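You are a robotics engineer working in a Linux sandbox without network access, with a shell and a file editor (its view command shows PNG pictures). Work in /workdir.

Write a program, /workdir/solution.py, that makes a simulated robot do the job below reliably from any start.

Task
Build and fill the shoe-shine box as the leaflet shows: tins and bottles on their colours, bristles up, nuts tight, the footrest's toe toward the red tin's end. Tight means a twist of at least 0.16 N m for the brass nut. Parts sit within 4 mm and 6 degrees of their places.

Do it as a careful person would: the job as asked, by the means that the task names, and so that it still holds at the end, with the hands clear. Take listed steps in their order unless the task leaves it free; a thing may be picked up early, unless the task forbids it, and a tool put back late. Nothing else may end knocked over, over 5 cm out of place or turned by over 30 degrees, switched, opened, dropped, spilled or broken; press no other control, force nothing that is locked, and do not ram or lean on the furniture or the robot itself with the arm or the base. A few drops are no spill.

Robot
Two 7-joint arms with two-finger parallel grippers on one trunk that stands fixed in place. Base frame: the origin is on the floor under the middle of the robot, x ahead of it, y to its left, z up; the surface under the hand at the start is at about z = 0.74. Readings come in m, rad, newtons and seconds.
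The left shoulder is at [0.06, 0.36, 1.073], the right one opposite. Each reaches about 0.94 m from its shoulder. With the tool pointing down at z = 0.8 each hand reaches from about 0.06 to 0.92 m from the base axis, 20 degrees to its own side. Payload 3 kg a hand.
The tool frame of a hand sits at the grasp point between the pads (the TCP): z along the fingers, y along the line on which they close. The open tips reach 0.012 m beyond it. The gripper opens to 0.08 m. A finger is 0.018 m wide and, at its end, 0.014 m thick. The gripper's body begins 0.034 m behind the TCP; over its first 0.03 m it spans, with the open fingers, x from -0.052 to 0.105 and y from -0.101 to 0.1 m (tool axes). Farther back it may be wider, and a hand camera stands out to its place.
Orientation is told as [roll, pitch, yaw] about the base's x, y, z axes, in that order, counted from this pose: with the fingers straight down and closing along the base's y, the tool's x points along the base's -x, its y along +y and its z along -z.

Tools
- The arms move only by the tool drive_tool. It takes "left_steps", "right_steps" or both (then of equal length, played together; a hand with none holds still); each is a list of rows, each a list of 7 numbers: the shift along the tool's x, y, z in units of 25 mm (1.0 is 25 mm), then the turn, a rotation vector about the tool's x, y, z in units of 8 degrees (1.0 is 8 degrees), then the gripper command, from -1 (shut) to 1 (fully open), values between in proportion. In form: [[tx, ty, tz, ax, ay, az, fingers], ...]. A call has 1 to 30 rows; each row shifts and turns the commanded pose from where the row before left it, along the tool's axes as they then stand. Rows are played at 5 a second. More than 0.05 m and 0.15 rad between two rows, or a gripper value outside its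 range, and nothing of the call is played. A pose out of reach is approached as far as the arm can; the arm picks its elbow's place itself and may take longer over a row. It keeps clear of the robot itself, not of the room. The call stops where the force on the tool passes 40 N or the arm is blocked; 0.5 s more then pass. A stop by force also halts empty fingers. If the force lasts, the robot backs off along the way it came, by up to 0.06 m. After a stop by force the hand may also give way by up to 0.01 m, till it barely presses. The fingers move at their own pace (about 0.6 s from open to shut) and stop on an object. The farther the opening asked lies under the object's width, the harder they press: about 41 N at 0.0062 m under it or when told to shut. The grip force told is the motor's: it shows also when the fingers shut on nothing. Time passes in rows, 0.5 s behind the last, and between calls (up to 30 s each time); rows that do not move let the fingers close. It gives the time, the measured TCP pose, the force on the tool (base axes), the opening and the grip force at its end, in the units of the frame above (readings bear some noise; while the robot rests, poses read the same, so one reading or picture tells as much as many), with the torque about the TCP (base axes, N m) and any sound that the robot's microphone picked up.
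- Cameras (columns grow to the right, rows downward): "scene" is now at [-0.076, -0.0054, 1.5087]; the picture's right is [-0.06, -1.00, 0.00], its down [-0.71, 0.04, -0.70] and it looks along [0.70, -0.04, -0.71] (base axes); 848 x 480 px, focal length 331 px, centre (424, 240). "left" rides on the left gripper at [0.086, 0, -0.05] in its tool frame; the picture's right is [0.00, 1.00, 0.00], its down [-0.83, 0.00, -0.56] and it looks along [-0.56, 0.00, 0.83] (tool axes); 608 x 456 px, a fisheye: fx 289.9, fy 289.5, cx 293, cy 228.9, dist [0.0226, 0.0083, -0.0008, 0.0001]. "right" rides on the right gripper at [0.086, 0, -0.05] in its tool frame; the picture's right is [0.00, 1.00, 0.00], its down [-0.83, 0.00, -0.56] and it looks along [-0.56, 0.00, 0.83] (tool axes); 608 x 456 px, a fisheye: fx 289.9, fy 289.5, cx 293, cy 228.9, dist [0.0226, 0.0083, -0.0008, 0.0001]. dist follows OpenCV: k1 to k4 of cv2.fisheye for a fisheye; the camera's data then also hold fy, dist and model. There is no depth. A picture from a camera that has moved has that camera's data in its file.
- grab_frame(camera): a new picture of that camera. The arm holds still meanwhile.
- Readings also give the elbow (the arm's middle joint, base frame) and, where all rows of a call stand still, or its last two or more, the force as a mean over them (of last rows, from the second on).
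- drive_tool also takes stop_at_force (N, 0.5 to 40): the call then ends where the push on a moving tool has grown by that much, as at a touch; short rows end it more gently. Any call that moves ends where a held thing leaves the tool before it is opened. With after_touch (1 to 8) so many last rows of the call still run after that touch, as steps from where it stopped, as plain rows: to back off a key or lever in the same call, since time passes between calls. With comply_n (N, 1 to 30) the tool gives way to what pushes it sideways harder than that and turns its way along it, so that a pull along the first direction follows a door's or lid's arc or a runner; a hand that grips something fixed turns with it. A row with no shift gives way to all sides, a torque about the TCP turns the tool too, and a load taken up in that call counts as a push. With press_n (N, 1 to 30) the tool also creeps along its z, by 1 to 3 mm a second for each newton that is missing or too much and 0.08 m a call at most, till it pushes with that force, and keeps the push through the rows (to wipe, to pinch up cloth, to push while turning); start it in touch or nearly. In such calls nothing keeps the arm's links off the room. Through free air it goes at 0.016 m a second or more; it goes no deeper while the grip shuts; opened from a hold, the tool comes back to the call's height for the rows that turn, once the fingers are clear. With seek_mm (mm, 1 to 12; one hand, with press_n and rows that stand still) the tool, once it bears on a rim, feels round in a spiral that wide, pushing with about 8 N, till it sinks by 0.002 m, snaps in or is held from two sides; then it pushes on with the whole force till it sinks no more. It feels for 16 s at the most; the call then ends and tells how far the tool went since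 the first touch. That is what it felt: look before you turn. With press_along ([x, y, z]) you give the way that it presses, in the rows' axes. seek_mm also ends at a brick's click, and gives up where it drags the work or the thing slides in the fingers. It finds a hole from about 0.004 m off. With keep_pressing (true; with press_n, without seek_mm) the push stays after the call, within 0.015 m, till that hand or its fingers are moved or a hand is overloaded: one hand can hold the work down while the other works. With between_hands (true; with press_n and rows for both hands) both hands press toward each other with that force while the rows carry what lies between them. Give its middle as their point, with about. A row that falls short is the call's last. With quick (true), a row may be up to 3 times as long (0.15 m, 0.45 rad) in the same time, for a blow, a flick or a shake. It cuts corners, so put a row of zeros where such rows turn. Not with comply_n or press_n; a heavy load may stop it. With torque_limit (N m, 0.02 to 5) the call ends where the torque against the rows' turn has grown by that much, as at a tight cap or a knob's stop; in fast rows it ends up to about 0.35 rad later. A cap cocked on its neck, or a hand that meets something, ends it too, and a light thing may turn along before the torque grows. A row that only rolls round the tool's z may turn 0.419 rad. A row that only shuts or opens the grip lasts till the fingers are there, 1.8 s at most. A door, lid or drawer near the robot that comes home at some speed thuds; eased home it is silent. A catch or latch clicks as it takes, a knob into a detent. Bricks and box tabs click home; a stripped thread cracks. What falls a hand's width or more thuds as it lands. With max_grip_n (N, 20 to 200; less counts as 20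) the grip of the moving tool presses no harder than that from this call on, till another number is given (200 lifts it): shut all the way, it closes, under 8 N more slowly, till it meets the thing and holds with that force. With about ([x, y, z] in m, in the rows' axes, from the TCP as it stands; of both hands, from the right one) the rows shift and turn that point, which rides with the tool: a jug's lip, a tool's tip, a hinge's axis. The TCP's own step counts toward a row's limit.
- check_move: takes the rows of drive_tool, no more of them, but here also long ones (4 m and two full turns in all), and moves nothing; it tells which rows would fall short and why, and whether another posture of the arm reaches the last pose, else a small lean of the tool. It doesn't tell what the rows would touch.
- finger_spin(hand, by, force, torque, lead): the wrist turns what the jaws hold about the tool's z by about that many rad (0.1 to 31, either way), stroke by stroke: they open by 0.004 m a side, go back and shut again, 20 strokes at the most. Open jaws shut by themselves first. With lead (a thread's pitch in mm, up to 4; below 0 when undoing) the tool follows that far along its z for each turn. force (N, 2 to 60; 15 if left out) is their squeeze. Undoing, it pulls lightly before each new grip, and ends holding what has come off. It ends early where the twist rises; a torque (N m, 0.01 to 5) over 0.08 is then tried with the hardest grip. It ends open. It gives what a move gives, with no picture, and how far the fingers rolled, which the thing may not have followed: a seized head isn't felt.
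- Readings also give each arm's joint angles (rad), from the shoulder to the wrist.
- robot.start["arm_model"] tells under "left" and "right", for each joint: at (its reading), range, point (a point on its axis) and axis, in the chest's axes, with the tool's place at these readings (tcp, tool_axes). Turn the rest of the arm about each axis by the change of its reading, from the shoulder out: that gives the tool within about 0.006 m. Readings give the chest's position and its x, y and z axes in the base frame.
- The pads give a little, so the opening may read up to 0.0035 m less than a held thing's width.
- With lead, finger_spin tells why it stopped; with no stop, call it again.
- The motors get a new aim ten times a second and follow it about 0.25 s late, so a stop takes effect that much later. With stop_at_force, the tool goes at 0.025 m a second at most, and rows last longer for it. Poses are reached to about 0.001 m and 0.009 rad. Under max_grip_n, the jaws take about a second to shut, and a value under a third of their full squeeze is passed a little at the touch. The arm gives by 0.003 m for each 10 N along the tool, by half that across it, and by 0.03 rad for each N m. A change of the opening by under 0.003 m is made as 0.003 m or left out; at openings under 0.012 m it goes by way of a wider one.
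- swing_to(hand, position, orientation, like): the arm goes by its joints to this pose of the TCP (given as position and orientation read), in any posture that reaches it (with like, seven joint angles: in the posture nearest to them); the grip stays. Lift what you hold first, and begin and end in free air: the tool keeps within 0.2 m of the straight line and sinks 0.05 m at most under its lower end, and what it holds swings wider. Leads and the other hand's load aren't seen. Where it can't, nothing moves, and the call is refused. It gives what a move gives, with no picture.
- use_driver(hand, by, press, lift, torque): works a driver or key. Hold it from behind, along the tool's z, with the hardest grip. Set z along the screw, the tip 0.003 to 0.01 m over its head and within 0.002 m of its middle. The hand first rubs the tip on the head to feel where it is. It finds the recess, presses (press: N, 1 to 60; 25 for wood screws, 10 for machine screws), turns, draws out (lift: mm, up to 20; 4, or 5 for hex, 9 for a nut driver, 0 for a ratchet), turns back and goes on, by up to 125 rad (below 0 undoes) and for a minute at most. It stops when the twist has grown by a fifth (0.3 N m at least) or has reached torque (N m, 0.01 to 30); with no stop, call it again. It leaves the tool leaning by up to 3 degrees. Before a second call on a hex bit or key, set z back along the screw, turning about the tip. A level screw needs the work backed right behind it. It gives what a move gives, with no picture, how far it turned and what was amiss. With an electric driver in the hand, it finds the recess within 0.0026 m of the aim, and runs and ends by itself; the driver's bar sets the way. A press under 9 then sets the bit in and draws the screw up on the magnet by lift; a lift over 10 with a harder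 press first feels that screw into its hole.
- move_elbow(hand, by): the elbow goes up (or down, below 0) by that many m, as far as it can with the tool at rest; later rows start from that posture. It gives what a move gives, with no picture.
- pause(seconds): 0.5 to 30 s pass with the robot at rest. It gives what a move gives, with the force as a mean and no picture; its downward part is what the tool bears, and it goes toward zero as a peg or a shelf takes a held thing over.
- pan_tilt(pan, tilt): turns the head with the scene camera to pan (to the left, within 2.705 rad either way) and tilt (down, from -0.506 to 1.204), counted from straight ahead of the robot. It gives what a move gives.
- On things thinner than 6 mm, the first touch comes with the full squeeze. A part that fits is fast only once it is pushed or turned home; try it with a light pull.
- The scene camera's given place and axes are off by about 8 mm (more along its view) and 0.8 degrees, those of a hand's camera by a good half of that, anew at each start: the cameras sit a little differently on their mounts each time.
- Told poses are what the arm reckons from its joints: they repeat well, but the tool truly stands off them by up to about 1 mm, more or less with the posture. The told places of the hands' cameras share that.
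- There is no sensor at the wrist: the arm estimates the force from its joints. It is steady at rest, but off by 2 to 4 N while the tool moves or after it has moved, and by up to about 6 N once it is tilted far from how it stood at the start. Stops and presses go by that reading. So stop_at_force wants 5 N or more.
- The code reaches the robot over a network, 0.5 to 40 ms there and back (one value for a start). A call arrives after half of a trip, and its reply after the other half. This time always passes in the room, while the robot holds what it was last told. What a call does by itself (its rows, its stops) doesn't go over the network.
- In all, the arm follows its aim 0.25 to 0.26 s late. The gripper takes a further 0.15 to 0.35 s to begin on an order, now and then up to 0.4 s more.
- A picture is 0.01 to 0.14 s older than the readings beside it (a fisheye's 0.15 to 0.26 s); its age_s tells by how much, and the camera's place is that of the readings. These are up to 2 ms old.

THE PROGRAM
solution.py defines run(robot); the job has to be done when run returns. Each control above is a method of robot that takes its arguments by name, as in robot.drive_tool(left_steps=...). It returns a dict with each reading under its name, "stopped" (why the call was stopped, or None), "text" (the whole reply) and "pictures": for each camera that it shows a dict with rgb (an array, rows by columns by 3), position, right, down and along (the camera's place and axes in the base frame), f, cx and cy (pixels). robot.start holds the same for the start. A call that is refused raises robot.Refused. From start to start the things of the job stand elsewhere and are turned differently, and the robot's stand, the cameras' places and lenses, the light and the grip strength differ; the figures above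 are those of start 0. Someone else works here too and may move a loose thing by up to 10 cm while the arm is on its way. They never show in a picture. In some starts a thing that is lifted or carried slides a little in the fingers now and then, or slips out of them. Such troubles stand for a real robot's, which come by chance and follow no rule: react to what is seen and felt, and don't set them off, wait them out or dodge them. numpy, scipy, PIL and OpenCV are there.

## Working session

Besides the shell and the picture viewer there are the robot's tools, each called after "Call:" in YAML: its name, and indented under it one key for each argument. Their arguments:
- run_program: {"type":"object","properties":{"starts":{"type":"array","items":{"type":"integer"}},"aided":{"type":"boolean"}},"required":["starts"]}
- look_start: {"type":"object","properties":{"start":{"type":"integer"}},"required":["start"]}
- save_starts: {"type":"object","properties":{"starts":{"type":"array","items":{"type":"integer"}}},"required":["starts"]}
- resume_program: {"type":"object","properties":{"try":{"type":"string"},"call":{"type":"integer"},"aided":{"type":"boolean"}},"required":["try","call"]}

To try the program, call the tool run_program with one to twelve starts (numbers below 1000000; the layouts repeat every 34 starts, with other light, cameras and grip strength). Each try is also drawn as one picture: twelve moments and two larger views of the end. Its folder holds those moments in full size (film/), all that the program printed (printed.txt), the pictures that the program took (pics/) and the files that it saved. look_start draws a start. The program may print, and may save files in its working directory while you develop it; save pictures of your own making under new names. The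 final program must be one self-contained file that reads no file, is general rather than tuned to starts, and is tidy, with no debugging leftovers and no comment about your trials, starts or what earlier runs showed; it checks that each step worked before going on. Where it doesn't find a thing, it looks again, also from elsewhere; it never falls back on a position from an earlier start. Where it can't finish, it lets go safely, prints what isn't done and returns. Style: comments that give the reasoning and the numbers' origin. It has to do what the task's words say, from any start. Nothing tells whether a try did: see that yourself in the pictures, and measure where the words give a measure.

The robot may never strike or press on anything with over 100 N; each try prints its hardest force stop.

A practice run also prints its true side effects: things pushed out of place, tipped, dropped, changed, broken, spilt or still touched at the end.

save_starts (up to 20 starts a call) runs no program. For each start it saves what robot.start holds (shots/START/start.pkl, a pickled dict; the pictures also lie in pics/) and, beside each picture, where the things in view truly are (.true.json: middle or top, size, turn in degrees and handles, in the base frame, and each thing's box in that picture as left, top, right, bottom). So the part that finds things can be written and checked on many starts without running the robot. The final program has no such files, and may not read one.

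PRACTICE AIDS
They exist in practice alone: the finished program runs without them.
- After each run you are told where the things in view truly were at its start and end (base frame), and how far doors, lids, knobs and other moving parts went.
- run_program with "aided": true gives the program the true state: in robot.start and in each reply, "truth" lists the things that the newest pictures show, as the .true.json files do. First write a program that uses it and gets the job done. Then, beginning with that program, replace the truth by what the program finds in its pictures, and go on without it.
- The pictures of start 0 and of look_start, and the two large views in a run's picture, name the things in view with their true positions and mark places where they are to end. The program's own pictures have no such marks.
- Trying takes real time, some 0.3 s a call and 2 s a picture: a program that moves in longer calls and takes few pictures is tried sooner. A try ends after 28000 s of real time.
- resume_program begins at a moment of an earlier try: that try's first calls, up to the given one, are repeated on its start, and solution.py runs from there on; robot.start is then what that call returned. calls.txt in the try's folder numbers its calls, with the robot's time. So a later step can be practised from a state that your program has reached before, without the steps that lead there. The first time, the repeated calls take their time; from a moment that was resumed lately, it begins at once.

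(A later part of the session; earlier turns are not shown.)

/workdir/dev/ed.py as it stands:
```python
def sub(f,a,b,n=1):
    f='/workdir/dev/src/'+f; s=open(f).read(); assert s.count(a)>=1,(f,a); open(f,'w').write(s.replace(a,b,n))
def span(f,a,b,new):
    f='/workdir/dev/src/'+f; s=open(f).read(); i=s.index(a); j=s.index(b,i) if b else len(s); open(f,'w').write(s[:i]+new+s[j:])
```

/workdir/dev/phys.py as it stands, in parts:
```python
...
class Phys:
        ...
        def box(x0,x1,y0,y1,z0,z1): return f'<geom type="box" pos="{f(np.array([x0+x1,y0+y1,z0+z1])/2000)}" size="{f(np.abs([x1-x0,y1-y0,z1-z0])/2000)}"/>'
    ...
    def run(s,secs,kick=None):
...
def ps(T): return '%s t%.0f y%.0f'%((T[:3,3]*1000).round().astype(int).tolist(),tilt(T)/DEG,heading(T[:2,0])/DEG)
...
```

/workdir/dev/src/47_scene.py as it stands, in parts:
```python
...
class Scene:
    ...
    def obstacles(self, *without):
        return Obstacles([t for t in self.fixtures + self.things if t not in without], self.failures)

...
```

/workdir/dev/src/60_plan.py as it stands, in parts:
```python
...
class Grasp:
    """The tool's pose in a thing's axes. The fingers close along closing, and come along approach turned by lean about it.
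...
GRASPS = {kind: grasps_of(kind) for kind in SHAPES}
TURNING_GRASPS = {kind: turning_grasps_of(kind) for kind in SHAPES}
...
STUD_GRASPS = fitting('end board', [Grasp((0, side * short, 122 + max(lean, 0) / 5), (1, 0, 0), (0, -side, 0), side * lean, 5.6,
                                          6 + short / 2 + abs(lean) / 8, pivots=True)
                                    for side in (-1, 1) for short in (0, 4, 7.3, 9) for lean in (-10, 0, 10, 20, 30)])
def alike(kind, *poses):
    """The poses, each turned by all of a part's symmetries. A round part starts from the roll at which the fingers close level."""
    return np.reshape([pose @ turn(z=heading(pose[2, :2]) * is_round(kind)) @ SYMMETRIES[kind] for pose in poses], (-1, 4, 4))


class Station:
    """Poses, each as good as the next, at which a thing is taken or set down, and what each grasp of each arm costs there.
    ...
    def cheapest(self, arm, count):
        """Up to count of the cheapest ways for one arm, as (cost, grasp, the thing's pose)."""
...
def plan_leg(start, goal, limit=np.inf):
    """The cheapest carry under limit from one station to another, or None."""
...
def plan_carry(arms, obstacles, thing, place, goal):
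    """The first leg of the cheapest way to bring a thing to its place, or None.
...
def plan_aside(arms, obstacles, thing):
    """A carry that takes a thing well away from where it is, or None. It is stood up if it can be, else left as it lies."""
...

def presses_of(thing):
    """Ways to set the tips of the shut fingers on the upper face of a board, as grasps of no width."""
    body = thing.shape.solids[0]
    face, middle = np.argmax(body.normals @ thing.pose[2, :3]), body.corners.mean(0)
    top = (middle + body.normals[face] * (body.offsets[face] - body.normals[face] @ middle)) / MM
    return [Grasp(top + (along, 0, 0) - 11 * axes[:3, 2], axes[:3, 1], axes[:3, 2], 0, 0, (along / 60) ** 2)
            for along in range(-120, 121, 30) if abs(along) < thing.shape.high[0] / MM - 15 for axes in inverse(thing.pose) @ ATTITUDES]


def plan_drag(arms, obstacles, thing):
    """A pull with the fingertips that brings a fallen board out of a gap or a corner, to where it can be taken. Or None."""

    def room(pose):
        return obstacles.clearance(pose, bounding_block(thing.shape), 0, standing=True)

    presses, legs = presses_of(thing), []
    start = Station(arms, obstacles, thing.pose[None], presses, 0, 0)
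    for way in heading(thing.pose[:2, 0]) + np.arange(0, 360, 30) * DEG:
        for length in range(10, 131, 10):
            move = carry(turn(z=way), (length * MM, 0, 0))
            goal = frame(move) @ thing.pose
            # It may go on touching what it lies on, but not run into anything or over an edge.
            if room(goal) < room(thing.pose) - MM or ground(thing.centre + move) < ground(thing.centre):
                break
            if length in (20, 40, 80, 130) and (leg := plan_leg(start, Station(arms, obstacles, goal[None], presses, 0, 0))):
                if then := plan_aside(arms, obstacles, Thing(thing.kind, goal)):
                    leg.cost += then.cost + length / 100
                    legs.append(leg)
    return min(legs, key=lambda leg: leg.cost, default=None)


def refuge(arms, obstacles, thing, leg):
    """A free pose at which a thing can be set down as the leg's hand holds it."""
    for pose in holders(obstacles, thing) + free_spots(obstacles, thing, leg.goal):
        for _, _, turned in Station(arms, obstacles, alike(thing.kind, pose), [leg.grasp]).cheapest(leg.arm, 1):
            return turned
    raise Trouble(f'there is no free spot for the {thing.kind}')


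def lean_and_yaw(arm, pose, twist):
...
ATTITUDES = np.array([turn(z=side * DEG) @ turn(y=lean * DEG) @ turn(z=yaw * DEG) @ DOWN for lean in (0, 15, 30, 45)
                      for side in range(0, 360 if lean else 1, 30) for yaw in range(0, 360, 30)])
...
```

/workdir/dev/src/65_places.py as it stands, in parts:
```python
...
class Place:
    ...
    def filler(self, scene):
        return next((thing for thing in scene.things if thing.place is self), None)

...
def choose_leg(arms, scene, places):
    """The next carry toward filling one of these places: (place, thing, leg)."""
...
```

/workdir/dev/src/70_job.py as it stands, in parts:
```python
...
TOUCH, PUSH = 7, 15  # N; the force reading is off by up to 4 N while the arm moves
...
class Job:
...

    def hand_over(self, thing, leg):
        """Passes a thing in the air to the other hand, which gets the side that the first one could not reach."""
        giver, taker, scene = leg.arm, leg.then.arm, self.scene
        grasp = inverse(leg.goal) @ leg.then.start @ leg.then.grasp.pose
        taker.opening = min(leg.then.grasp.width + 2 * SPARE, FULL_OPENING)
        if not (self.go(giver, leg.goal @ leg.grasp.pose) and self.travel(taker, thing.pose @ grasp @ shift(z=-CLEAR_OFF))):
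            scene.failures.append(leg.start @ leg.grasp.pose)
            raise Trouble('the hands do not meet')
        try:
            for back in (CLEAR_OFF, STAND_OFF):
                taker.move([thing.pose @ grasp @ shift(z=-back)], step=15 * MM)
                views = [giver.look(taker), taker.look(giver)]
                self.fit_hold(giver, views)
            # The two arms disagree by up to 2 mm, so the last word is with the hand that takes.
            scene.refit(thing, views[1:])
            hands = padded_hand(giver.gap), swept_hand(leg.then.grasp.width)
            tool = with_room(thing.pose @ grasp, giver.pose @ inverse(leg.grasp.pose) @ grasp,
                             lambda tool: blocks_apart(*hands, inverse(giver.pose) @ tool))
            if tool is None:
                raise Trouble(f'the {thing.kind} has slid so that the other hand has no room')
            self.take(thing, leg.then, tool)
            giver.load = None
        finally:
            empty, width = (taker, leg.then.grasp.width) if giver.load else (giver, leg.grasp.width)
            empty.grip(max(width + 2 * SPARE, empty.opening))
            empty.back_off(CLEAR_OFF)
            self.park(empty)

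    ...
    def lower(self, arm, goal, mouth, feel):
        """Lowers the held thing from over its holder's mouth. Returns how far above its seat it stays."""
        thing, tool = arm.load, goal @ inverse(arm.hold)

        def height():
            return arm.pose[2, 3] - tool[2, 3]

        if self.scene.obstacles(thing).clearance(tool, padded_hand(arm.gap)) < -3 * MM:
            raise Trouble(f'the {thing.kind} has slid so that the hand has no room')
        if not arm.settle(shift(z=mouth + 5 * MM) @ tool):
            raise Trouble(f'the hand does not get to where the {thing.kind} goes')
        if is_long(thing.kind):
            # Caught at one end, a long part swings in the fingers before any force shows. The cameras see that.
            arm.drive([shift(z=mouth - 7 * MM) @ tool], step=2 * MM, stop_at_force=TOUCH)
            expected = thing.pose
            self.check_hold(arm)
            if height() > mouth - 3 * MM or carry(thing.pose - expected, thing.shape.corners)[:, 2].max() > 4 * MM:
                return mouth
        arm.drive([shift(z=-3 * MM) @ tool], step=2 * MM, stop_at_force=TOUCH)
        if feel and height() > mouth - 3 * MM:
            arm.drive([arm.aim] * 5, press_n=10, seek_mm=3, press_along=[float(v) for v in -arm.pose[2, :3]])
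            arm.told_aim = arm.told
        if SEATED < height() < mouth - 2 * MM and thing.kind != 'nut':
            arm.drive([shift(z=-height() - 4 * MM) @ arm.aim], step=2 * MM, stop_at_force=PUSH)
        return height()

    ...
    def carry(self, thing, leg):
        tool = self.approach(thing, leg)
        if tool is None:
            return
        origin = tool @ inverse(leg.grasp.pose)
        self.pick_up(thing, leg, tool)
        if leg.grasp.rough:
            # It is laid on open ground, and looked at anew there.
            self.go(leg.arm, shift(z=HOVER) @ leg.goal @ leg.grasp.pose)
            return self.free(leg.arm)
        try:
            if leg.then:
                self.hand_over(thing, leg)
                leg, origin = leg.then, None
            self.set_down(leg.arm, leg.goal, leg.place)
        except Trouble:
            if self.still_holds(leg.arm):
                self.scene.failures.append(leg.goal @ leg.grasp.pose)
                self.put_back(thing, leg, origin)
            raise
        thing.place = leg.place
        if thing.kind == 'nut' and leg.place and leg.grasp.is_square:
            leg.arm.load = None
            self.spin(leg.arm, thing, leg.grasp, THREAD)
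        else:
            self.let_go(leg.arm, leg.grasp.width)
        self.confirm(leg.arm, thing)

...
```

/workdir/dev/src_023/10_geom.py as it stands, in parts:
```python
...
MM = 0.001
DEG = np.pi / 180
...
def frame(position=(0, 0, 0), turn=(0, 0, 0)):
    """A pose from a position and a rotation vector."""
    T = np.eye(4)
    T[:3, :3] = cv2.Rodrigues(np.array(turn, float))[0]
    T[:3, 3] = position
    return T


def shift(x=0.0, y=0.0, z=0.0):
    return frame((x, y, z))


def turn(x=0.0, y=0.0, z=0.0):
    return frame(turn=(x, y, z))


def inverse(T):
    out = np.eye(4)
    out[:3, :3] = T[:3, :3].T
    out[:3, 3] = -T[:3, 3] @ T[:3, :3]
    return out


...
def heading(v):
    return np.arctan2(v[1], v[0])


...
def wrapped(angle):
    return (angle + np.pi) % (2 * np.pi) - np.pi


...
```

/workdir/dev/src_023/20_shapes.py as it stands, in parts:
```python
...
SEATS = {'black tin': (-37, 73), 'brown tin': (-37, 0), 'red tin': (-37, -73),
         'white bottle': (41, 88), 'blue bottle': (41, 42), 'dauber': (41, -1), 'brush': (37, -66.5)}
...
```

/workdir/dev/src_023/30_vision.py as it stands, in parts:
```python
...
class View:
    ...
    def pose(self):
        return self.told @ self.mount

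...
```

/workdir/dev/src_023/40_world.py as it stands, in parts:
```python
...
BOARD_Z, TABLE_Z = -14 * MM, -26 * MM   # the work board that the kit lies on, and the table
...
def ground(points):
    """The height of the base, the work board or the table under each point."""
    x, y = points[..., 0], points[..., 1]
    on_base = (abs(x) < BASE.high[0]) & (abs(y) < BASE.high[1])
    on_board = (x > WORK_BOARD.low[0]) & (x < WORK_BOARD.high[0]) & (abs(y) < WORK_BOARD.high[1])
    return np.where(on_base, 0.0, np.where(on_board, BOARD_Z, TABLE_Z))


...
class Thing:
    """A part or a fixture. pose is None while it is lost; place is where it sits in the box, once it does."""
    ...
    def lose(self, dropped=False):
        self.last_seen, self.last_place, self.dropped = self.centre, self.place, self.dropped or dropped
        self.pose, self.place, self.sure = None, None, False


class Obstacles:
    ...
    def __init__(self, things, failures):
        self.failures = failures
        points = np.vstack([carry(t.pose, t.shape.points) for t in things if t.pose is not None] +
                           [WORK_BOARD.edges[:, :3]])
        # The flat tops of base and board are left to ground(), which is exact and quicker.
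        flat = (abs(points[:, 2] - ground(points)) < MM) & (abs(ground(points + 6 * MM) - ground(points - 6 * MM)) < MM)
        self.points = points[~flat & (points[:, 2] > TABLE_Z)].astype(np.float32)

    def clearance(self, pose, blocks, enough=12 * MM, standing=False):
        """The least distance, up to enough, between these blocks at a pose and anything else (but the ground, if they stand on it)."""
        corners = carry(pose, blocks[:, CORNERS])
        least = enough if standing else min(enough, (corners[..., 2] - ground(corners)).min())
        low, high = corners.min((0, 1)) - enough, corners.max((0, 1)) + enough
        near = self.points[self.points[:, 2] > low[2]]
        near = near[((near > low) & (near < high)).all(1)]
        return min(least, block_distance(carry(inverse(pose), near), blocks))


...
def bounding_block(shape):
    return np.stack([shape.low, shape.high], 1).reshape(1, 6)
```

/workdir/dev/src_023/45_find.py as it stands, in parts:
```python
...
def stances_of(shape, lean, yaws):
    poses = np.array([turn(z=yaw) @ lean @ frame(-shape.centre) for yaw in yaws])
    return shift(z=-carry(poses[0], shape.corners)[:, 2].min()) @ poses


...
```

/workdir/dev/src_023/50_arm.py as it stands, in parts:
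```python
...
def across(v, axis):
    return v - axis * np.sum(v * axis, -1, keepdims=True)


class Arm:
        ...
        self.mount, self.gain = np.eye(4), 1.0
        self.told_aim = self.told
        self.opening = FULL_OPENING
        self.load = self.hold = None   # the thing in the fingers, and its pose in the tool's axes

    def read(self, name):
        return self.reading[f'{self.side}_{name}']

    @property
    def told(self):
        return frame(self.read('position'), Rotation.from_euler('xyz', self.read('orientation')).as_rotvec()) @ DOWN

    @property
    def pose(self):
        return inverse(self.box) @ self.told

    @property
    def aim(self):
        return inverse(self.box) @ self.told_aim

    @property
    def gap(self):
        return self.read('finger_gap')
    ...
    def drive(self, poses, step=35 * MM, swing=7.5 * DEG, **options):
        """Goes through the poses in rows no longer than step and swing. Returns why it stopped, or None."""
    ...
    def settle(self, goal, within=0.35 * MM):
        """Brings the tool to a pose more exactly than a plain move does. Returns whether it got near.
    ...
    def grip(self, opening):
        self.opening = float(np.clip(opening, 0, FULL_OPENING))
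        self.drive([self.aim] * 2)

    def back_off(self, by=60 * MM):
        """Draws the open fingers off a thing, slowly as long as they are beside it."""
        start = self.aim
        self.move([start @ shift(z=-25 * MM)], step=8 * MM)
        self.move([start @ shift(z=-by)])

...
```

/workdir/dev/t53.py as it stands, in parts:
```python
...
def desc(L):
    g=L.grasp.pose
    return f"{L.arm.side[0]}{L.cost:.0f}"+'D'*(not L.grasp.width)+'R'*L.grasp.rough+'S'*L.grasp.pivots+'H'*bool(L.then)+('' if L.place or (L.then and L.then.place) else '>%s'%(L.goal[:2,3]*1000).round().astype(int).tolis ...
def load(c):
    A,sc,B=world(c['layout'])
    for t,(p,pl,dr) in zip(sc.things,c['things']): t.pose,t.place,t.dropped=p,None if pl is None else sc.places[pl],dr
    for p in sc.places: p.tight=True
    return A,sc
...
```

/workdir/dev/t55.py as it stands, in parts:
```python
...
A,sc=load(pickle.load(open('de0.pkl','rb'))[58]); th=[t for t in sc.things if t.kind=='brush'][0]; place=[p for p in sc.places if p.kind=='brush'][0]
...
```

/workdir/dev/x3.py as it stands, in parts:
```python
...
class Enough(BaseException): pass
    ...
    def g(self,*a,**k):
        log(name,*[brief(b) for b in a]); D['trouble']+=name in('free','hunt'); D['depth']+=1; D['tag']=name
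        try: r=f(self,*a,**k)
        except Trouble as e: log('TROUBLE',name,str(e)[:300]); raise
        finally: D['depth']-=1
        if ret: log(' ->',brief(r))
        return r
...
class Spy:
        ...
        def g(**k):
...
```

```bash
cd /workdir/dev; cat > t56.py <<'EOF'
from t53 import *
C=pickle.load(open(sys.argv[1],'rb'))
for n in map(int,sys.argv[2:]):
    c=C[n]; A,sc=load(c); th=[t for t in sc.things if t.dropped and t.kind==c['kind']][0]
    ob=sc.obstacles(th); print(n,c['text'],'box',A[0].box[:3,3],'corners z',np.round(carry(th.pose,th.shape.solids[0].corners)[:,2]*1000))
    if th.kind=='end board': print(' stud',carry(th.pose,[(0,0,.110),(0,0,.138)])*1000)
    print(' others',[(t.kind,ps(t.pose)) for t in sc.things if t is not th and not t.place and np.linalg.norm(t.centre-th.centre)<.2])
    pr=presses_of(th); st=Station(A,ob,th.pose[None],pr,0,0)
    print(' presses',[[(round(x[0],1)) for x in st.cheapest(a,2)] for a in A])
    room=lambda P: ob.clearance(P,bounding_block(th.shape),0,standing=True)
    print(' room',room(th.pose)*1000)
    for w in range(0,360,30):
        way=heading(th.pose[:2,0])+w*DEG
        print('  ',round(wrapped(way)/DEG),[round(room(frame(carry(turn(z=way),(l*MM,0,0)))@th.pose)*1000,1) for l in (10,20,30,40,60,80,130)])
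    if th.kind=='end board':
        st=Station(A,ob,alike(th.kind,th.pose),STUD_GRASPS); print(' stud efforts',np.round(st.costs,1)); print([[(round(x[0],1)) for x in st.cheapest(a,2)] for a in A])
EOF
export OMP_NUM_THREADS=1 OPENBLAS_NUM_THREADS=1; python3 t56.py de0.pkl 38 179; python3 t56.py de1.pkl 35 131
```

```text
38 bridge [-106, 16, -6] t27 y-89 box [ 0.655 -0.04   0.767] corners z [-14. -14.   2.   2.  -2.  -2.  15.  15.]
 others []
 presses [[np.float64(0.0), np.float64(0.0)], [np.float64(0.0), np.float64(0.0)]]
 room 0
   -89 [0, np.float64(-0.1), np.float64(-0.1), np.float64(-0.1), np.float64(-0.1), np.float64(-0.1), np.float64(-0.1)]
   -59 [np.float64(-1.2), np.float64(-3.9), np.float64(-6.9), np.float64(-7.0), np.float64(-7.0), np.float64(-7.0), np.float64(-6.9)]
   -29 [np.float64(-2.9), np.float64(-6.8), np.float64(-7.0), np.float64(-6.8), np.float64(-7.0), np.float64(-7.0), np.float64(-7.0)]
   1 [np.float64(-3.7), np.float64(-7.0), np.float64(-7.0), np.float64(-7.0), np.float64(-7.0), np.float64(-7.0), np.float64(-7.0)]
   31 [np.float64(-2.8), np.float64(-6.6), np.float64(-7.0), np.float64(-6.8), np.float64(-7.0), np.float64(-7.0), np.float64(-6.8)]
   61 [np.float64(-1.1), np.float64(-3.2), np.float64(-5.4), np.float64(-7.0), np.float64(-6.8), np.float64(-6.8), np.float64(-6.9)]
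   91 [0, 0, 0, np.float64(-3.2), np.float64(-6.3), np.float64(-6.3), np.float64(-6.3)]
   121 [0, np.float64(-3.6), np.float64(-5.9), np.float64(-7.0), np.float64(-6.8), np.float64(-6.7), np.float64(-6.9)]
   151 [np.float64(-3.0), np.float64(-6.9), np.float64(-6.9), np.float64(-6.8), np.float64(-6.9), np.float64(-7.0), 0]
   -179 [np.float64(-3.6), np.float64(-7.0), np.float64(-6.8), np.float64(-6.7), np.float64(-7.0), np.float64(-6.9), 0]
   -149 [np.float64(-3.0), np.float64(-6.9), np.float64(-6.9), np.float64(-6.8), np.float64(-6.9), np.float64(-7.0), 0]
   -119 [0, np.float64(-3.6), np.float64(-5.9), np.float64(-7.0), np.float64(-6.8), np.float64(-6.7), np.float64(-7.0)]
179 end board [94, 353, 10] t104 y-90 box [ 0.655 -0.04   0.767] corners z [ 15.  15.   4.   4. -11. -11. -22. -22.]
 stud [[200.596 352.85  -16.592]
 [227.792 352.711 -23.252]]
 others []
 presses [[], [np.float64(0.0), np.float64(0.0)]]
 room 0
   -90 [0, np.float64(-0.0), np.float64(-0.0), np.float64(-0.0), np.float64(-5.8), np.float64(-5.8), np.float64(-5.7)]
   -60 [0, 0, 0, 0, np.float64(-5.3), np.float64(-5.6), np.float64(-5.7)]
   -30 [0, 0, 0, 0, 0, 0, np.float64(-5.7)]
   0 [0, 0, 0, 0, 0, 0, 0]
   30 [0, 0, 0, 0, 0, 0, np.float64(-5.7)]
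   60 [0, 0, 0, 0, np.float64(-1.2), np.float64(-5.8), np.float64(-5.8)]
   90 [0, 0, 0, 0, np.float64(-5.8), np.float64(-5.8), np.float64(-5.8)]
   120 [np.float64(-1.2), np.float64(-2.3), np.float64(-3.5), np.float64(-4.7), np.float64(-5.3), np.float64(-5.8), np.float64(-5.8)]
   150 [np.float64(-2.0), np.float64(-4.1), np.float64(-5.6), np.float64(-5.6), np.float64(-5.6), np.float64(-5.7), np.float64(-5.7)]
   180 [np.float64(-2.4), np.float64(-4.7), np.float64(-5.3), np.float64(-5.4), np.float64(-5.8), np.float64(-5.6), np.float64(-5.8)]
   -150 [np.float64(-2.0), np.float64(-4.1), np.float64(-5.6), np.float64(-5.7), np.float64(-5.6), np.float64(-5.8), np.float64(-5.7)]
   -120 [np.float64(-1.2), np.float64(-2.4), np.float64(-3.6), np.float64(-4.8), np.float64(-5.4), np.float64(-5.7), np.float64(-5.7)]
 stud efforts [[inf inf inf inf inf inf inf inf inf inf inf inf inf inf inf inf inf inf inf inf inf inf inf inf inf inf inf inf inf inf inf inf inf inf inf inf inf inf inf inf]
 [inf inf inf inf inf inf inf inf inf inf inf inf inf inf inf inf inf inf inf inf inf inf inf inf inf inf inf inf inf inf inf inf inf inf inf inf inf inf inf inf]]
[[], []]
35 end board [102, 356, 7] t103 y-99 box [0.655 0.01  0.767] corners z [ 10.  16.   5.  -2. -15.  -8. -20. -26.]
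 stud [[207.403 337.09  -17.078]
 [234.309 332.382 -23.235]]
 others []
 presses [[], [np.float64(0.0), np.float64(0.0)]]
 room 0
   -99 [np.float64(-0.5), np.float64(-0.9), np.float64(-1.6), np.float64(-5.8), np.float64(-5.6), np.float64(-5.5), np.float64(-5.7)]
   -69 [0, 0, np.float64(-0.0), np.float64(-5.5), np.float64(-5.8), np.float64(-5.8), np.float64(-5.8)]
   -39 [0, 0, 0, 0, np.float64(-5.7), np.float64(-5.7), np.float64(-5.7)]
   -9 [0, 0, 0, 0, 0, 0, 0]
   21 [0, 0, 0, 0, 0, 0, 0]
   51 [0, 0, 0, 0, 0, np.float64(-5.7), np.float64(-5.7)]
   81 [0, 0, 0, 0, np.float64(-5.7), np.float64(-5.7), np.float64(-5.8)]
   111 [np.float64(-0.7), np.float64(-2.3), np.float64(-3.2), np.float64(-3.9), np.float64(-5.3), np.float64(-5.8), np.float64(-5.8)]
   141 [np.float64(-1.7), np.float64(-4.5), np.float64(-5.7), np.float64(-5.7), np.float64(-5.7), np.float64(-5.8), np.float64(-5.8)]
   171 [np.float64(-2.2), np.float64(-5.5), np.float64(-5.8), np.float64(-5.8), np.float64(-5.8), np.float64(-5.8), np.float64(-5.4)]
   -159 [np.float64(-2.1), np.float64(-5.3), np.float64(-5.8), np.float64(-5.8), np.float64(-5.7), np.float64(-5.4), np.float64(-5.8)]
   -129 [np.float64(-1.5), np.float64(-3.0), np.float64(-4.5), np.float64(-5.8), np.float64(-5.8), np.float64(-5.8), np.float64(-5.7)]
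 stud efforts [[inf inf inf inf inf inf inf inf inf inf inf inf inf inf inf inf inf inf inf inf inf inf inf inf inf inf inf inf inf inf inf inf inf inf inf inf inf inf inf inf]
 [inf inf inf inf inf inf inf inf inf inf inf inf inf inf inf inf inf inf inf inf inf inf inf inf inf inf inf inf inf inf inf inf inf inf inf inf inf inf inf inf]]
[[], []]
131 end board [101, 352, 7] t103 y-82 box [0.705 0.01  0.767] corners z [ 16.  10.  -2.   5.  -8. -15. -26. -20.]
 stud [[207.168 368.548 -17.094]
 [234.157 372.774 -23.235]]
 others []
 presses [[], [np.float64(0.1), np.float64(0.1)]]
 room 0
   -82 [0, 0, 0, 0, np.float64(-3.7), np.float64(-5.8), np.float64(-5.8)]
   -52 [0, 0, 0, 0, 0, np.float64(-5.8), np.float64(-5.8)]
   -22 [0, 0, 0, 0, 0, 0, np.float64(-1.2)]
   8 [0, 0, 0, 0, 0, 0, 0]
   38 [0, 0, 0, 0, np.float64(-3.0), np.float64(-5.8), np.float64(-5.7)]
   68 [0, 0, 0, np.float64(-4.0), np.float64(-5.8), np.float64(-5.8), np.float64(-5.8)]
   98 [np.float64(-0.5), np.float64(-0.9), np.float64(-1.4), np.float64(-5.6), np.float64(-5.8), np.float64(-5.8), np.float64(-5.8)]
   128 [np.float64(-1.5), np.float64(-3.5), np.float64(-4.5), np.float64(-5.8), np.float64(-5.8), np.float64(-5.8), np.float64(-5.8)]
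   158 [np.float64(-2.4), np.float64(-5.6), np.float64(-5.8), np.float64(-5.8), np.float64(-5.8), np.float64(-5.6), np.float64(-5.8)]
   -172 [np.float64(-3.5), np.float64(-5.8), np.float64(-5.8), np.float64(-5.8), np.float64(-5.8), np.float64(-5.8), np.float64(-5.6)]
   -142 [np.float64(-2.5), np.float64(-4.9), np.float64(-5.8), np.float64(-5.5), np.float64(-5.8), np.float64(-5.8), np.float64(-5.7)]
   -112 [np.float64(-0.7), np.float64(-2.7), np.float64(-3.6), np.float64(-4.3), np.float64(-5.6), np.float64(-5.6), np.float64(-5.8)]
 stud efforts [[inf inf inf inf inf inf inf inf inf inf inf inf inf inf inf inf inf inf inf inf inf inf inf inf inf inf inf inf inf inf inf inf inf inf inf inf inf inf inf inf]
 [inf inf inf inf inf inf inf inf inf inf inf inf inf inf inf inf inf inf inf inf inf inf inf inf inf inf inf inf inf inf inf inf inf inf inf inf inf inf inf inf]]
[[], []]
```

```bash
cd /workdir/dev; cat > e7.py <<'EOF'
import sys; sys.path.insert(0,'/workdir/dev')
from ed import *
span('60_plan.py','def presses_of(thing):','def refuge(','''def plan_drag(arms, obstacles, thing):
    """A pull that brings a fallen board out of a gap or a corner, to where it can be taken. Or None.

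    The tips of the shut fingers, 12 mm beyond the TCP, press on its upper face: a grasp of no width.
    """
    pose, body = thing.pose, thing.shape.solids[0]
    face, middle = np.argmax(body.normals @ pose[2, :3]), body.corners.mean(0)
    top = (middle + body.normals[face] * (body.offsets[face] - body.normals[face] @ middle)) / MM
    presses = [Grasp(top + (along, 0, 0) - 11 * axes[:3, 2], axes[:3, 1], axes[:3, 2], 0, 0, (along / 60) ** 2)
               for along in range(-120, 121, 30) if abs(along) < thing.shape.high[0] / MM - 15 for axes in inverse(pose) @ ATTITUDES]

    def room(pose):
        return obstacles.clearance(pose, bounding_block(thing.shape), 0, standing=True)

    start, legs = Station(arms, obstacles, pose[None], presses, 0, 0), []
    for way in heading(pose[:2, 0]) + np.arange(0, 360, 30) * DEG:
        for length in range(10, 191, 10):
            # It slides in the plane of that face. It may go on touching what it lies on, but not run into anything or over an edge.
            move = across(carry(turn(z=way), (length * MM, 0, 0)), pose[:3, :3] @ body.normals[face])
            goal = frame(move) @ pose
            if room(goal) < room(pose) - MM or ground(thing.centre + move) < ground(thing.centre):
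                break
            if length in (20, 40, 80, 130, 190) and (leg := plan_leg(start, Station(arms, obstacles, goal[None], presses, 0, 0))):
                if then := plan_aside(arms, obstacles, Thing(thing.kind, goal)):
                    leg.cost += then.cost + length / 100
                    legs.append(leg)
    return min(legs, key=lambda leg: leg.cost, default=None)


''')
sub('70_job.py','''    def hand_over(self, thing, leg):''','''    def drag(self, thing, leg, tool):
        """Pulls a board along under the fingertips. Where it ends up is left to the cameras."""
        arm = leg.arm
        self.scene.failures.append(tool)
        arm.grip(0)
        arm.settle(tool @ shift(z=-35 * MM), 0.8 * MM)
        if arm.drive([tool @ shift(z=10 * MM)], step=3 * MM, stop_at_force=TOUCH):
            arm.drive([leg.goal @ inverse(leg.start) @ arm.aim], step=5 * MM, press_n=10, press_along=arm.downward)
            arm.told_aim, thing.pose = arm.told, leg.goal
        thing.lose(dropped=True)
        arm.back_off()

    def hand_over(self, thing, leg):''')
sub('70_job.py','''        origin = tool @ inverse(leg.grasp.pose)
''','''        if not leg.grasp.width:
            return self.drag(thing, leg, tool)
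        origin = tool @ inverse(leg.grasp.pose)
''')
sub('70_job.py','press_along=[float(v) for v in -arm.pose[2, :3]])','press_along=arm.downward)')
sub('50_arm.py','''    @property
    def shoulder(self):''','''    @property
    def downward(self):
        """Straight down, in the tool's axes."""
        return [float(v) for v in -self.pose[2, :3]]

    @property
    def shoulder(self):''')
EOF
python3 e7.py; export OMP_NUM_THREADS=1 OPENBLAS_NUM_THREADS=1
(timeout 560 python3 t53.py de0.pkl all 38 179 223 226 229 > o0.txt 2>&1 &  timeout 560 python3 t53.py de1.pkl all 35 131 222 227 132 228 > o1.txt 2>&1; wait); cat o0.txt o1.txt
```

```text
FAIL 0 38 bridge | bridge [-106, 16, -6] t27 y-89 | NONE bridge 88s
ok   1 35 end board | end board [102, 356, 7] t103 y-99 | end:l12D>[-67, 289] end:l10S>[-115, 245] end:l0 133s
FAIL 1 131 end board | end board [101, 352, 7] t103 y-82 | NONE end board 72s
ok   1 132 bridge | bridge [-94, 1, 1] t58 y90 | brid:l3D>[-123, 1] brid:l3D>[-111, -189] brid:r1 347s
```

```bash
cd /workdir/dev; cat > t57.py <<'EOF'
from t53 import *
import cProfile,pstats
C=pickle.load(open(sys.argv[1],'rb'))
for n in map(int,sys.argv[2:]):
    c=C[n]; A,sc=load(c); th=[t for t in sc.things if t.dropped and t.kind==c['kind']][0]
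    ob=sc.obstacles(th); pr=cProfile.Profile(); pr.enable(); L=plan_drag(A,ob,th); pr.disable()
    print(c['text'],L and desc(L)); pstats.Stats(pr).sort_stats('cumtime').print_stats(14)
EOF
export OMP_NUM_THREADS=1 OPENBLAS_NUM_THREADS=1; (timeout 400 python3 t57.py de0.pkl 38 > o0.txt 2>&1 & timeout 400 python3 t57.py de1.pkl 35 > o1.txt 2>&1; wait); cut -c1-150 o0.txt o1.txt | grep -v '^$'
```

```text
bridge [-106, 16, -6] t27 y-89 None
         3412559 function calls in 74.552 seconds
   Ordered by: cumulative time
   List reduced from 195 to 14 due to restriction <14>
   ncalls  tottime  percall  cumtime  percall filename:lineno(function)
        1    0.014    0.014   74.552   74.552 /workdir/dev/src/60_plan.py:366(plan_drag)
        7    0.001    0.000   73.446   10.492 /workdir/dev/src/60_plan.py:349(plan_aside)
    53798   43.613    0.001   72.256    0.001 /workdir/dev/src/40_world.py:71(clearance)
       14    0.233    0.017   68.182    4.870 /workdir/dev/src/60_plan.py:284(free_spots)
   271553   26.211    0.000   26.211    0.000 {method 'reduce' of 'numpy.ufunc' objects}
    53798    0.033    0.000   25.837    0.000 {method 'all' of 'numpy.ndarray' objects}
       19    0.051    0.003    5.102    0.269 /workdir/dev/src/60_plan.py:212(plan_leg)
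     2241    0.030    0.000    5.049    0.002 /workdir/dev/src/60_plan.py:166(check)
    56024    1.427    0.000    1.563    0.000 /workdir/dev/src/40_world.py:84(block_distance)
   119604    0.902    0.000    0.915    0.000 /workdir/dev/src/10_geom.py:33(carry)
        7    0.070    0.010    0.572    0.082 /workdir/dev/src/60_plan.py:97(rough_grasps_of)
    71051    0.110    0.000    0.501    0.000 /workdir/dev/src/10_geom.py:10(frame)
     6222    0.033    0.000    0.357    0.000 /workdir/dev/src/60_plan.py:22(__init__)
end board [102, 356, 7] t103 y-99 l12D>[-67, 289]
         4548018 function calls in 107.590 seconds
   Ordered by: cumulative time
   List reduced from 193 to 14 due to restriction <14>
   ncalls  tottime  percall  cumtime  percall filename:lineno(function)
        1    0.006    0.006  107.590  107.590 /workdir/dev/src/60_plan.py:366(plan_drag)
       21    0.002    0.000  106.308    5.062 /workdir/dev/src/60_plan.py:349(plan_aside)
       42    0.521    0.012  104.932    2.498 /workdir/dev/src/60_plan.py:284(free_spots)
    82340   63.474    0.001  104.189    0.001 /workdir/dev/src/40_world.py:71(clearance)
   421982   37.712    0.000   37.712    0.000 {method 'reduce' of 'numpy.ufunc' objects}
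    82340    0.050    0.000   37.027    0.000 {method 'all' of 'numpy.ndarray' objects}
    82340    1.317    0.000    1.498    0.000 /workdir/dev/src/40_world.py:84(block_distance)
   170775    1.370    0.000    1.390    0.000 /workdir/dev/src/10_geom.py:33(carry)
       66    0.021    0.000    1.021    0.015 /workdir/dev/src/60_plan.py:212(plan_leg)
      325    0.007    0.000    0.999    0.003 /workdir/dev/src/60_plan.py:166(check)
      109    0.029    0.000    0.863    0.008 /workdir/dev/src/60_plan.py:149(__init__)
      436    0.040    0.000    0.810    0.002 /workdir/dev/src/50_arm.py:102(effort)
    91004    0.147    0.000    0.688    0.000 /workdir/dev/src/10_geom.py:10(frame)
```

```bash
cd /workdir/dev; cat > e7.py <<'EOF'
import sys; sys.path.insert(0,'/workdir/dev')
from ed import *
sub('40_world.py','''        self.points = points[~flat & (points[:, 2] > TABLE_Z)].astype(np.float32)
''','''        points = points[~flat & (points[:, 2] > TABLE_Z)]
        # Sorted along y, those near a pose are quickly picked out.
        self.points = np.asfortranarray(points[np.argsort(points[:, 1])])
''')
sub('40_world.py','''        near = self.points[self.points[:, 2] > low[2]]
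        near = near[((near > low) & (near < high)).all(1)]
''','''        near = self.points[slice(*np.searchsorted(self.points[:, 1], (low[1], high[1])))]
        near = near[(near[:, 0] > low[0]) & (near[:, 0] < high[0]) & (near[:, 2] > low[2]) & (near[:, 2] < high[2])]
''')
EOF
python3 e7.py; export OMP_NUM_THREADS=1 OPENBLAS_NUM_THREADS=1; (timeout 400 python3 t57.py de0.pkl 38 > o0.txt 2>&1 & timeout 400 python3 t57.py de1.pkl 35 > o1.txt 2>&1; wait); cut -c1-150 o0.txt o1.txt | grep -v '^$'
```

```text
bridge [-106, 16, -6] t27 y-89 None
         3520155 function calls in 7.015 seconds
   Ordered by: cumulative time
   List reduced from 197 to 14 due to restriction <14>
   ncalls  tottime  percall  cumtime  percall filename:lineno(function)
        1    0.015    0.015    7.015    7.015 /workdir/dev/src/60_plan.py:366(plan_drag)
        7    0.001    0.000    6.341    0.906 /workdir/dev/src/60_plan.py:349(plan_aside)
    53798    2.014    0.000    4.819    0.000 /workdir/dev/src/40_world.py:73(clearance)
       14    0.204    0.015    4.687    0.335 /workdir/dev/src/60_plan.py:284(free_spots)
    56024    1.420    0.000    1.547    0.000 /workdir/dev/src/40_world.py:86(block_distance)
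       19    0.047    0.002    1.144    0.060 /workdir/dev/src/60_plan.py:212(plan_leg)
     2241    0.027    0.000    1.095    0.000 /workdir/dev/src/60_plan.py:166(check)
   119604    0.846    0.000    0.859    0.000 /workdir/dev/src/10_geom.py:33(carry)
        7    0.072    0.010    0.577    0.082 /workdir/dev/src/60_plan.py:97(rough_grasps_of)
    71051    0.111    0.000    0.470    0.000 /workdir/dev/src/10_geom.py:10(frame)
   217755    0.429    0.000    0.429    0.000 {method 'reduce' of 'numpy.ufunc' objects}
     6222    0.034    0.000    0.356    0.000 /workdir/dev/src/60_plan.py:22(__init__)
       32    0.012    0.000    0.352    0.011 /workdir/dev/src/60_plan.py:149(__init__)
      128    0.015    0.000    0.326    0.003 /workdir/dev/src/50_arm.py:102(effort)
end board [102, 356, 7] t103 y-99 l12D>[-67, 289]
         4712698 function calls in 9.312 seconds
   Ordered by: cumulative time
   List reduced from 195 to 14 due to restriction <14>
   ncalls  tottime  percall  cumtime  percall filename:lineno(function)
        1    0.006    0.006    9.312    9.312 /workdir/dev/src/60_plan.py:366(plan_drag)
       21    0.002    0.000    8.926    0.425 /workdir/dev/src/60_plan.py:349(plan_aside)
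       42    0.431    0.010    7.775    0.185 /workdir/dev/src/60_plan.py:284(free_spots)
    82340    2.741    0.000    6.269    0.000 /workdir/dev/src/40_world.py:73(clearance)
    82340    1.255    0.000    1.421    0.000 /workdir/dev/src/40_world.py:86(block_distance)
   170775    1.228    0.000    1.246    0.000 /workdir/dev/src/10_geom.py:33(carry)
      109    0.031    0.000    0.858    0.008 /workdir/dev/src/60_plan.py:149(__init__)
      436    0.037    0.000    0.803    0.002 /workdir/dev/src/50_arm.py:102(effort)
   339642    0.767    0.000    0.767    0.000 {method 'reduce' of 'numpy.ufunc' objects}
    91004    0.138    0.000    0.603    0.000 /workdir/dev/src/10_geom.py:10(frame)
      436    0.144    0.000    0.503    0.001 /workdir/dev/src/50_arm.py:123(room)
    81413    0.085    0.000    0.417    0.000 /workdir/dev/src/40_world.py:109(bounding_block)
    87343    0.263    0.000    0.411    0.000 /workdir/dev/src/10_geom.py:26(inverse)
       21    0.141    0.007    0.407    0.019 /workdir/dev/src/60_plan.py:97(rough_grasps_of)
```

```bash
cd /workdir/dev; export OMP_NUM_THREADS=1 OPENBLAS_NUM_THREADS=1
(timeout 570 python3 t53.py de0.pkl 'bridge,board,divider,brush,footrest' > o0.txt 2>&1 &  timeout 570 python3 t53.py de1.pkl 'bridge,board,divider,brush,footrest' > o1.txt 2>&1; wait); wc -l o0.txt o1.txt; grep -h "FAIL\|D>" o0.txt o1.txt | cut -c1-260; tail -qn1 o0.txt o1.txt
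```

```text
  120 o0.txt
  120 o1.txt
  240 total
FAIL 0 38 bridge | bridge [-106, 16, -6] t27 y-89 | NONE bridge 7s
FAIL 0 58 brush | brush [-14, -216, 1] t97 y40 | brus:r3R>[-67, -204] brus:r3R>[-88, -345] brus:r3R>[-24, -205] brus:r2R>[-69, -265] brus:r2R>[-9, -205] brus:r2R>[-69, -265] brus:r2R>[-9, -205] brus:r2R>[-69, -265] brus:r2R>[-9, -205] brus:r2R>[-69, -265] brus
ok   0 85 bridge | bridge [-113, 0, -14] t0 y-91 | brid:l4D>[-115, -190] brid:r1 6s
ok   0 134 bridge | bridge [-92, 0, 2] t66 y90 | brid:r5D>[-93, -190] brid:r4H 12s
ok   0 179 end board | end board [94, 353, 10] t104 y-90 | end:l11D>[-29, 354] end:l11D>[-22, 337] end:l11D>[-69, 321] end:l10S>[-115, 350] end:l0 51s
ok   0 181 bridge | bridge [-115, 3, -14] t0 y-90 | brid:l3D>[-114, -187] brid:r1 6s
ok   0 223 end board | end board [5, 221, 10] t99 y-96 | end:l12D>[-179, 242] end:l16S>[-175, 305] end:l0 7s
ok   0 226 end board | end board [71, 319, 8] t95 y-73 | end:l11D>[-5, 296] end:l10S>[-145, 305] end:l0 5s
ok   0 229 bridge | bridge [-111, -4, -14] t0 y90 | brid:l5D>[-111, -134] brid:r2 6s
ok   1 35 end board | end board [102, 356, 7] t103 y-99 | end:l12D>[-67, 289] end:l10S>[-115, 245] end:l0 10s
ok   1 85 bridge | bridge [-105, -1, -5] t29 y-89 | brid:r6D>[-102, -191] brid:r4R>[-39, -208] brid:r2D>[-53, -248] brid:r1 27s
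FAIL 1 95 footrest | footrest [-9, -280, 4] t75 y-91 | foot:r2R>[105, -248] foot:r3R>[-47, -285] foot:r3R>[104, -248] foot:r3R>[-47, -285] foot:r3R>[104, -248] foot:r3R>[-47, -285] foot:r3R>[104, -248] foot:r3R>[-47, -285] foot:r3R>[104, -248] foot:r3R>[-47, -
FAIL 1 127 end board | end board [4, 204, 20] t90 y-93 | end:l0>[-85, 305] end:l0>[90, 355] end:l0>[-85, 305] end:l0>[90, 355] end:l0>[-85, 305] end:l0>[90, 355] end:l0>[-85, 305] end:l0>[90, 355] end:l0>[-85, 305] end:l0>[90, 355] end:l0>[-85, 305] end:l0>[90
FAIL 1 131 end board | end board [101, 352, 7] t103 y-82 | NONE end board 5s
ok   1 132 bridge | bridge [-94, 1, 1] t58 y90 | brid:l3D>[-123, 1] brid:l3D>[-111, -189] brid:r1 29s
ok   1 133 bridge | bridge [-111, -4, -14] t0 y90 | brid:l3D>[-111, -194] brid:r1 6s
ok   1 134 bridge | bridge [-98, -3, -2] t42 y90 | brid:r5D>[-98, -193] brid:r3R>[-39, -210] brid:l5 25s
ok   1 222 end board | end board [-3, 208, 11] t99 y-68 | end:l11D>[-130, 228] end:l12S>[-115, 245] end:l0 22s
FAIL 1 227 end board | end board [99, 359, 7] t103 y-83 | NONE end board 6s
ok   1 228 bridge | bridge [-95, -1, 2] t60 y90 | brid:r2D>[-124, -2] brid:r3D>[-111, -192] brid:r1 30s
ok   0 239 footrest | footrest [-28, -329, 7] t83 y-118 | foot:l13 0s
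ok   1 239 footrest | footrest [75, -335, 17] t176 y-86 | foot:r6H 0s
```

```bash
cd /workdir/dev; cat > t58.py <<'EOF'
from t53 import *
C=pickle.load(open(sys.argv[1],'rb'))
c=C[int(sys.argv[2])]; A,sc=load(c); th=[t for t in sc.things if t.dropped and t.kind==c['kind']][0]
print(A[0].box[:3,3])
for k in range(4):
    P=next(P for P in([p for p in s if not p.filler(sc)] for s in sc.steps) if P)
    place,t,L=choose_leg(A,sc,P); ob=sc.obstacles(th)
    print(ps(th.pose),'top to %.0f'%(heading(th.pose[:2,2])/DEG),L and desc(L))
    for nm,G in (('normal',GRASPS[th.kind]),('turning',TURNING_GRASPS[th.kind])):
        if not G: continue
        st=Station(A,ob,alike(th.kind,th.pose),G)
        for a in A:
            w=st.cheapest(a,200); print('   ',nm,a.side,len(w),[(round(float(x[0]),1),(x[1].pose[:3,3]*1000).round().astype(int).tolist(),(x[1].pose[:3,2]*10).round().astype(int).tolist()) for x in w[:4]])
    if not L: break
    t.pose=L.goal; Phys(sc,[t]).run(1)
EOF
export OMP_NUM_THREADS=1 OPENBLAS_NUM_THREADS=1; python3 t58.py de1.pkl 95; python3 t58.py de0.pkl 58
```

```text
[ 0.655 -0.09   0.767]
[-9, -280, 4] t75 y-91 top to 177 r2R>[105, -248]
    normal right 0 []
    normal left 0 []
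    turning right 0 []
    turning left 0 []
[110, -249, -3] t59 y-88 top to 180 r3R>[-47, -285]
    normal right 0 []
    normal left 0 []
    turning right 0 []
    turning left 0 []
[-47, -285, -3] t59 y-128 top to 140 r3R>[104, -248]
    normal right 0 []
    normal left 0 []
    turning right 0 []
    turning left 0 []
[104, -248, -3] t59 y-88 top to -180 r3R>[-47, -285]
    normal right 0 []
    normal left 0 []
    turning right 0 []
    turning left 0 []
[ 0.655 -0.04   0.767]
[-14, -216, 1] t97 y40 top to -50 r0
    normal right 0 []
    normal left 0 []
    turning right 0 []
    turning left 0 []
[-14, -216, 1] t97 y40 top to -50 r0
    normal right 0 []
    normal left 0 []
    turning right 0 []
    turning left 0 []
[-14, -216, 1] t97 y40 top to -50 l0
    normal right 0 []
    normal left 0 []
    turning right 1 [(1.3, [32, 5, 16], [0, -10, 0])]
    turning left 0 []
[-14, -216, 1] t97 y40 top to -50 r3R>[-67, -204]
    normal right 0 []
    normal left 0 []
    turning right 1 [(1.3, [32, 5, 16], [0, -10, 0])]
    turning left 0 []
```

```bash
cd /workdir/dev; cat > t59.py <<'EOF'
from t53 import *
C=pickle.load(open('de1.pkl','rb'))
c=C[95]; A,sc=load(c); th=[t for t in sc.things if t.dropped and t.kind==c['kind']][0]
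G=[g for g in GRASPS['footrest'] if g.width<.01]; print(len(G),sorted({(round(np.arctan2(g.pose[1,2],-g.pose[2,2])/DEG),round(g.pose[2,3]*1000,1)) for g in G}))
ob=sc.obstacles(th)
for t in (52,55,59,65,75,90,100):
  for yaw in (-90,90,0,180):
    P=stances_of(th.shape,turn(x=t*DEG),[yaw*DEG])[0]; P=shift(-.047,-.26,BOARD_Z)@P
    st=Station(A,ob,P[None],G); e=st.costs.min()
    print(t,yaw,'top %.0f'%(heading(P[:2,2])/DEG),'eff %.1f'%e,[round(float(x[0]),1) for x in st.cheapest(A[0],3)],end=' | ')
  print()
EOF
export OMP_NUM_THREADS=1 OPENBLAS_NUM_THREADS=1; python3 t59.py
```

```text
114 [(-40, np.float64(40.0)), (-40, np.float64(41.5)), (-30, np.float64(40.0)), (-30, np.float64(41.5)), (-20, np.float64(40.0)), (-20, np.float64(41.5)), (-10, np.float64(38.5)), (-10, np.float64(40.0)), (-10, np.float64(41.5)), (0, np.float64(38.5)), (0, np.float64(40.0)), (0, np.float64(41.5)), (10, np.float64(38.5)), (10, np.float64(40.0)), (10, np.float64(41.5)), (20, np.float64(40.0)), (20, np.float64(41.5)), (30, np.float64(40.0)), (30, np.float64(41.5)), (40, np.float64(40.0)), (40, np.float64(41.5))]
52 -90 top -180 eff 1.4 [] | 52 90 top -0 eff 0.1 [4.5, 4.6, 4.7] | 52 0 top -90 eff 0.1 [4.4, 4.6, 4.7] | 52 180 top 90 eff 0.1 [5.1, 5.6, 5.6] | 
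55 -90 top -180 eff 2.2 [] | 55 90 top -0 eff 0.1 [4.7, 4.7, 4.8] | 55 0 top -90 eff 0.1 [4.5, 4.7, 4.9] | 55 180 top 90 eff 0.1 [5.1, 5.6, 5.9] | 
59 -90 top -180 eff 2.6 [] | 59 90 top -0 eff 0.1 [4.9, 4.9, 5.1] | 59 0 top -90 eff 0.2 [4.7, 4.8, 5.0] | 59 180 top 90 eff 0.1 [6.1, 7.0] | 
65 -90 top -180 eff 2.5 [] | 65 90 top -0 eff 0.3 [5.1, 5.1, 5.3] | 65 0 top -90 eff 0.3 [5.1, 5.2, 5.3] | 65 180 top 90 eff 0.3 [] | 
75 -90 top -180 eff 2.5 [] | 75 90 top -0 eff 0.5 [5.4, 5.5, 5.9] | 75 0 top -90 eff 0.6 [5.4, 5.5, 5.6] | 75 180 top 90 eff 0.5 [] | 
90 -90 top -180 eff 2.5 [] | 90 90 top -0 eff 1.2 [6.3, 6.7, 7.2] | 90 0 top -90 eff 1.1 [6.1, 6.5, 6.6] | 90 180 top 90 eff 1.0 [] | 
100 -90 top -180 eff 3.7 [] | 100 90 top -0 eff inf [] | 100 0 top -90 eff 1.5 [7.0, 7.8] | 100 180 top 90 eff 1.4 [] | 
```

```bash
cd /workdir/dev; cat > t59.py <<'EOF'
from t53 import *
C=pickle.load(open('de0.pkl','rb'))
c=C[58]; A,sc=load(c); th=[t for t in sc.things if t.dropped and t.kind==c['kind']][0]
for t in sc.things:
    if not t.place and t is not th and t.kind in SEATS: t.pose=None
ob=sc.obstacles(th); place=[p for p in sc.places if p.kind=='brush'][0]
for x,y in((-.06,-.22),(.06,-.22),(-.1,-.3)):
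  for top in range(0,360,30):
    P=stances_of(th.shape,turn(x=97*DEG),[(top+90)*DEG])[0]; P=shift(x,y,BOARD_Z)@P; th.pose=P; t0=time.time()
    L=plan_carry(A,ob,th,place,place.goal(sc))
    st=Station(A,ob,alike('brush',P),TURNING_GRASPS['brush'])
    print('%.0f:%s(%d,%d)'%(heading(P[:2,2])/DEG,L and desc(L),*[len(st.cheapest(a,99)) for a in A]),end=' ')
  print()
print([( (g.pose[:3,3]*1000).round().tolist(),(g.pose[:3,2]*10).round().tolist()) for g in TURNING_GRASPS['brush'] if abs(g.pose[2,1])>.9 and g.pose[2,1]>0])
EOF
export OMP_NUM_THREADS=1 OPENBLAS_NUM_THREADS=1; python3 t59.py; cat t55.py
```

```text
-0:None(2,0) 30:None(3,1) 60:None(2,0) 90:None(2,0) 120:None(2,2) 150:None(2,2) 180:None(2,0) -150:None(4,2) -120:None(4,0) -90:None(2,0) -60:None(0,0) -30:None(1,0) 
-0:None(2,0) 30:None(4,0) 60:None(2,0) 90:None(2,0) 120:None(2,0) 150:None(1,0) 180:None(2,0) -150:None(2,0) -120:None(0,0) -90:None(2,0) -60:None(2,0) -30:None(2,0) 
-0:None(0,0) 30:None(0,0) 60:None(2,0) 90:None(4,0) 120:None(2,0) 150:None(1,0) 180:None(4,0) -150:None(2,0) -120:None(2,0) -90:None(4,0) -60:None(0,0) -30:None(0,0) 
[([-32.0, 1.0, 16.0], [-5.0, -9.0, 0.0]), ([-32.0, 1.0, 16.0], [-3.0, -10.0, 0.0]), ([-32.0, 1.0, 16.0], [0.0, -10.0, 0.0]), ([-32.0, 1.0, 16.0], [3.0, -10.0, 0.0]), ([-32.0, 1.0, 16.0], [5.0, -9.0, 0.0]), ([-32.0, 5.0, 16.0], [-5.0, -9.0, 0.0]), ([-32.0, 5.0, 16.0], [-3.0, -10.0, 0.0]), ([-32.0, 5.0, 16.0], [0.0, -10.0, 0.0]), ([-32.0, 5.0, 16.0], [3.0, -10.0, 0.0]), ([-32.0, 5.0, 16.0], [5.0, -9.0, 0.0]), ([32.0, 1.0, 16.0], [-5.0, -9.0, 0.0]), ([32.0, 1.0, 16.0], [-3.0, -10.0, 0.0]), ([32.0, 1.0, 16.0], [0.0, -10.0, 0.0]), ([32.0, 1.0, 16.0], [3.0, -10.0, 0.0]), ([32.0, 5.0, 16.0], [-5.0, -9.0, 0.0]), ([32.0, 5.0, 16.0], [-3.0, -10.0, 0.0]), ([32.0, 5.0, 16.0], [0.0,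 -10.0, 0.0]), ([32.0, 5.0, 16.0], [3.0, -10.0, 0.0])]
from t53 import *
A,sc=load(pickle.load(open('de0.pkl','rb'))[58]); th=[t for t in sc.things if t.kind=='brush'][0]; place=[p for p in sc.places if p.kind=='brush'][0]
G=GRASPS['brush']; TG=TURNING_GRASPS['brush']; print(len(G),len(TG))
def gs(g): return '%s z%s'%((g.pose[:3,3]*1000).round().astype(int).tolist(),g.pose[:3,2].round(1).tolist())
ok=[]
for g in TG:
    if abs(g.pose[2,1])<.9: continue
    for t in G:
        r=max(blocks_apart(swept_hand(g.width),swept_hand(t.width),inverse(g.pose)@l@t.pose) for l in SYMMETRIES['brush'])
        if r>2*MM: ok.append((round(r*1000),gs(g),g.pose[:3,0].round(1).tolist(),gs(t)))
import collections
print(len(ok)); 
for k,v in collections.Counter((o[1],str(o[2])) for o in ok).items(): print(k,v,max(o[0] for o in ok if (o[1],str(o[2]))==k))
for k,v in collections.Counter(o[3] for o in ok).items(): print(k,v,max(o[0] for o in ok if o[3]==k))
```

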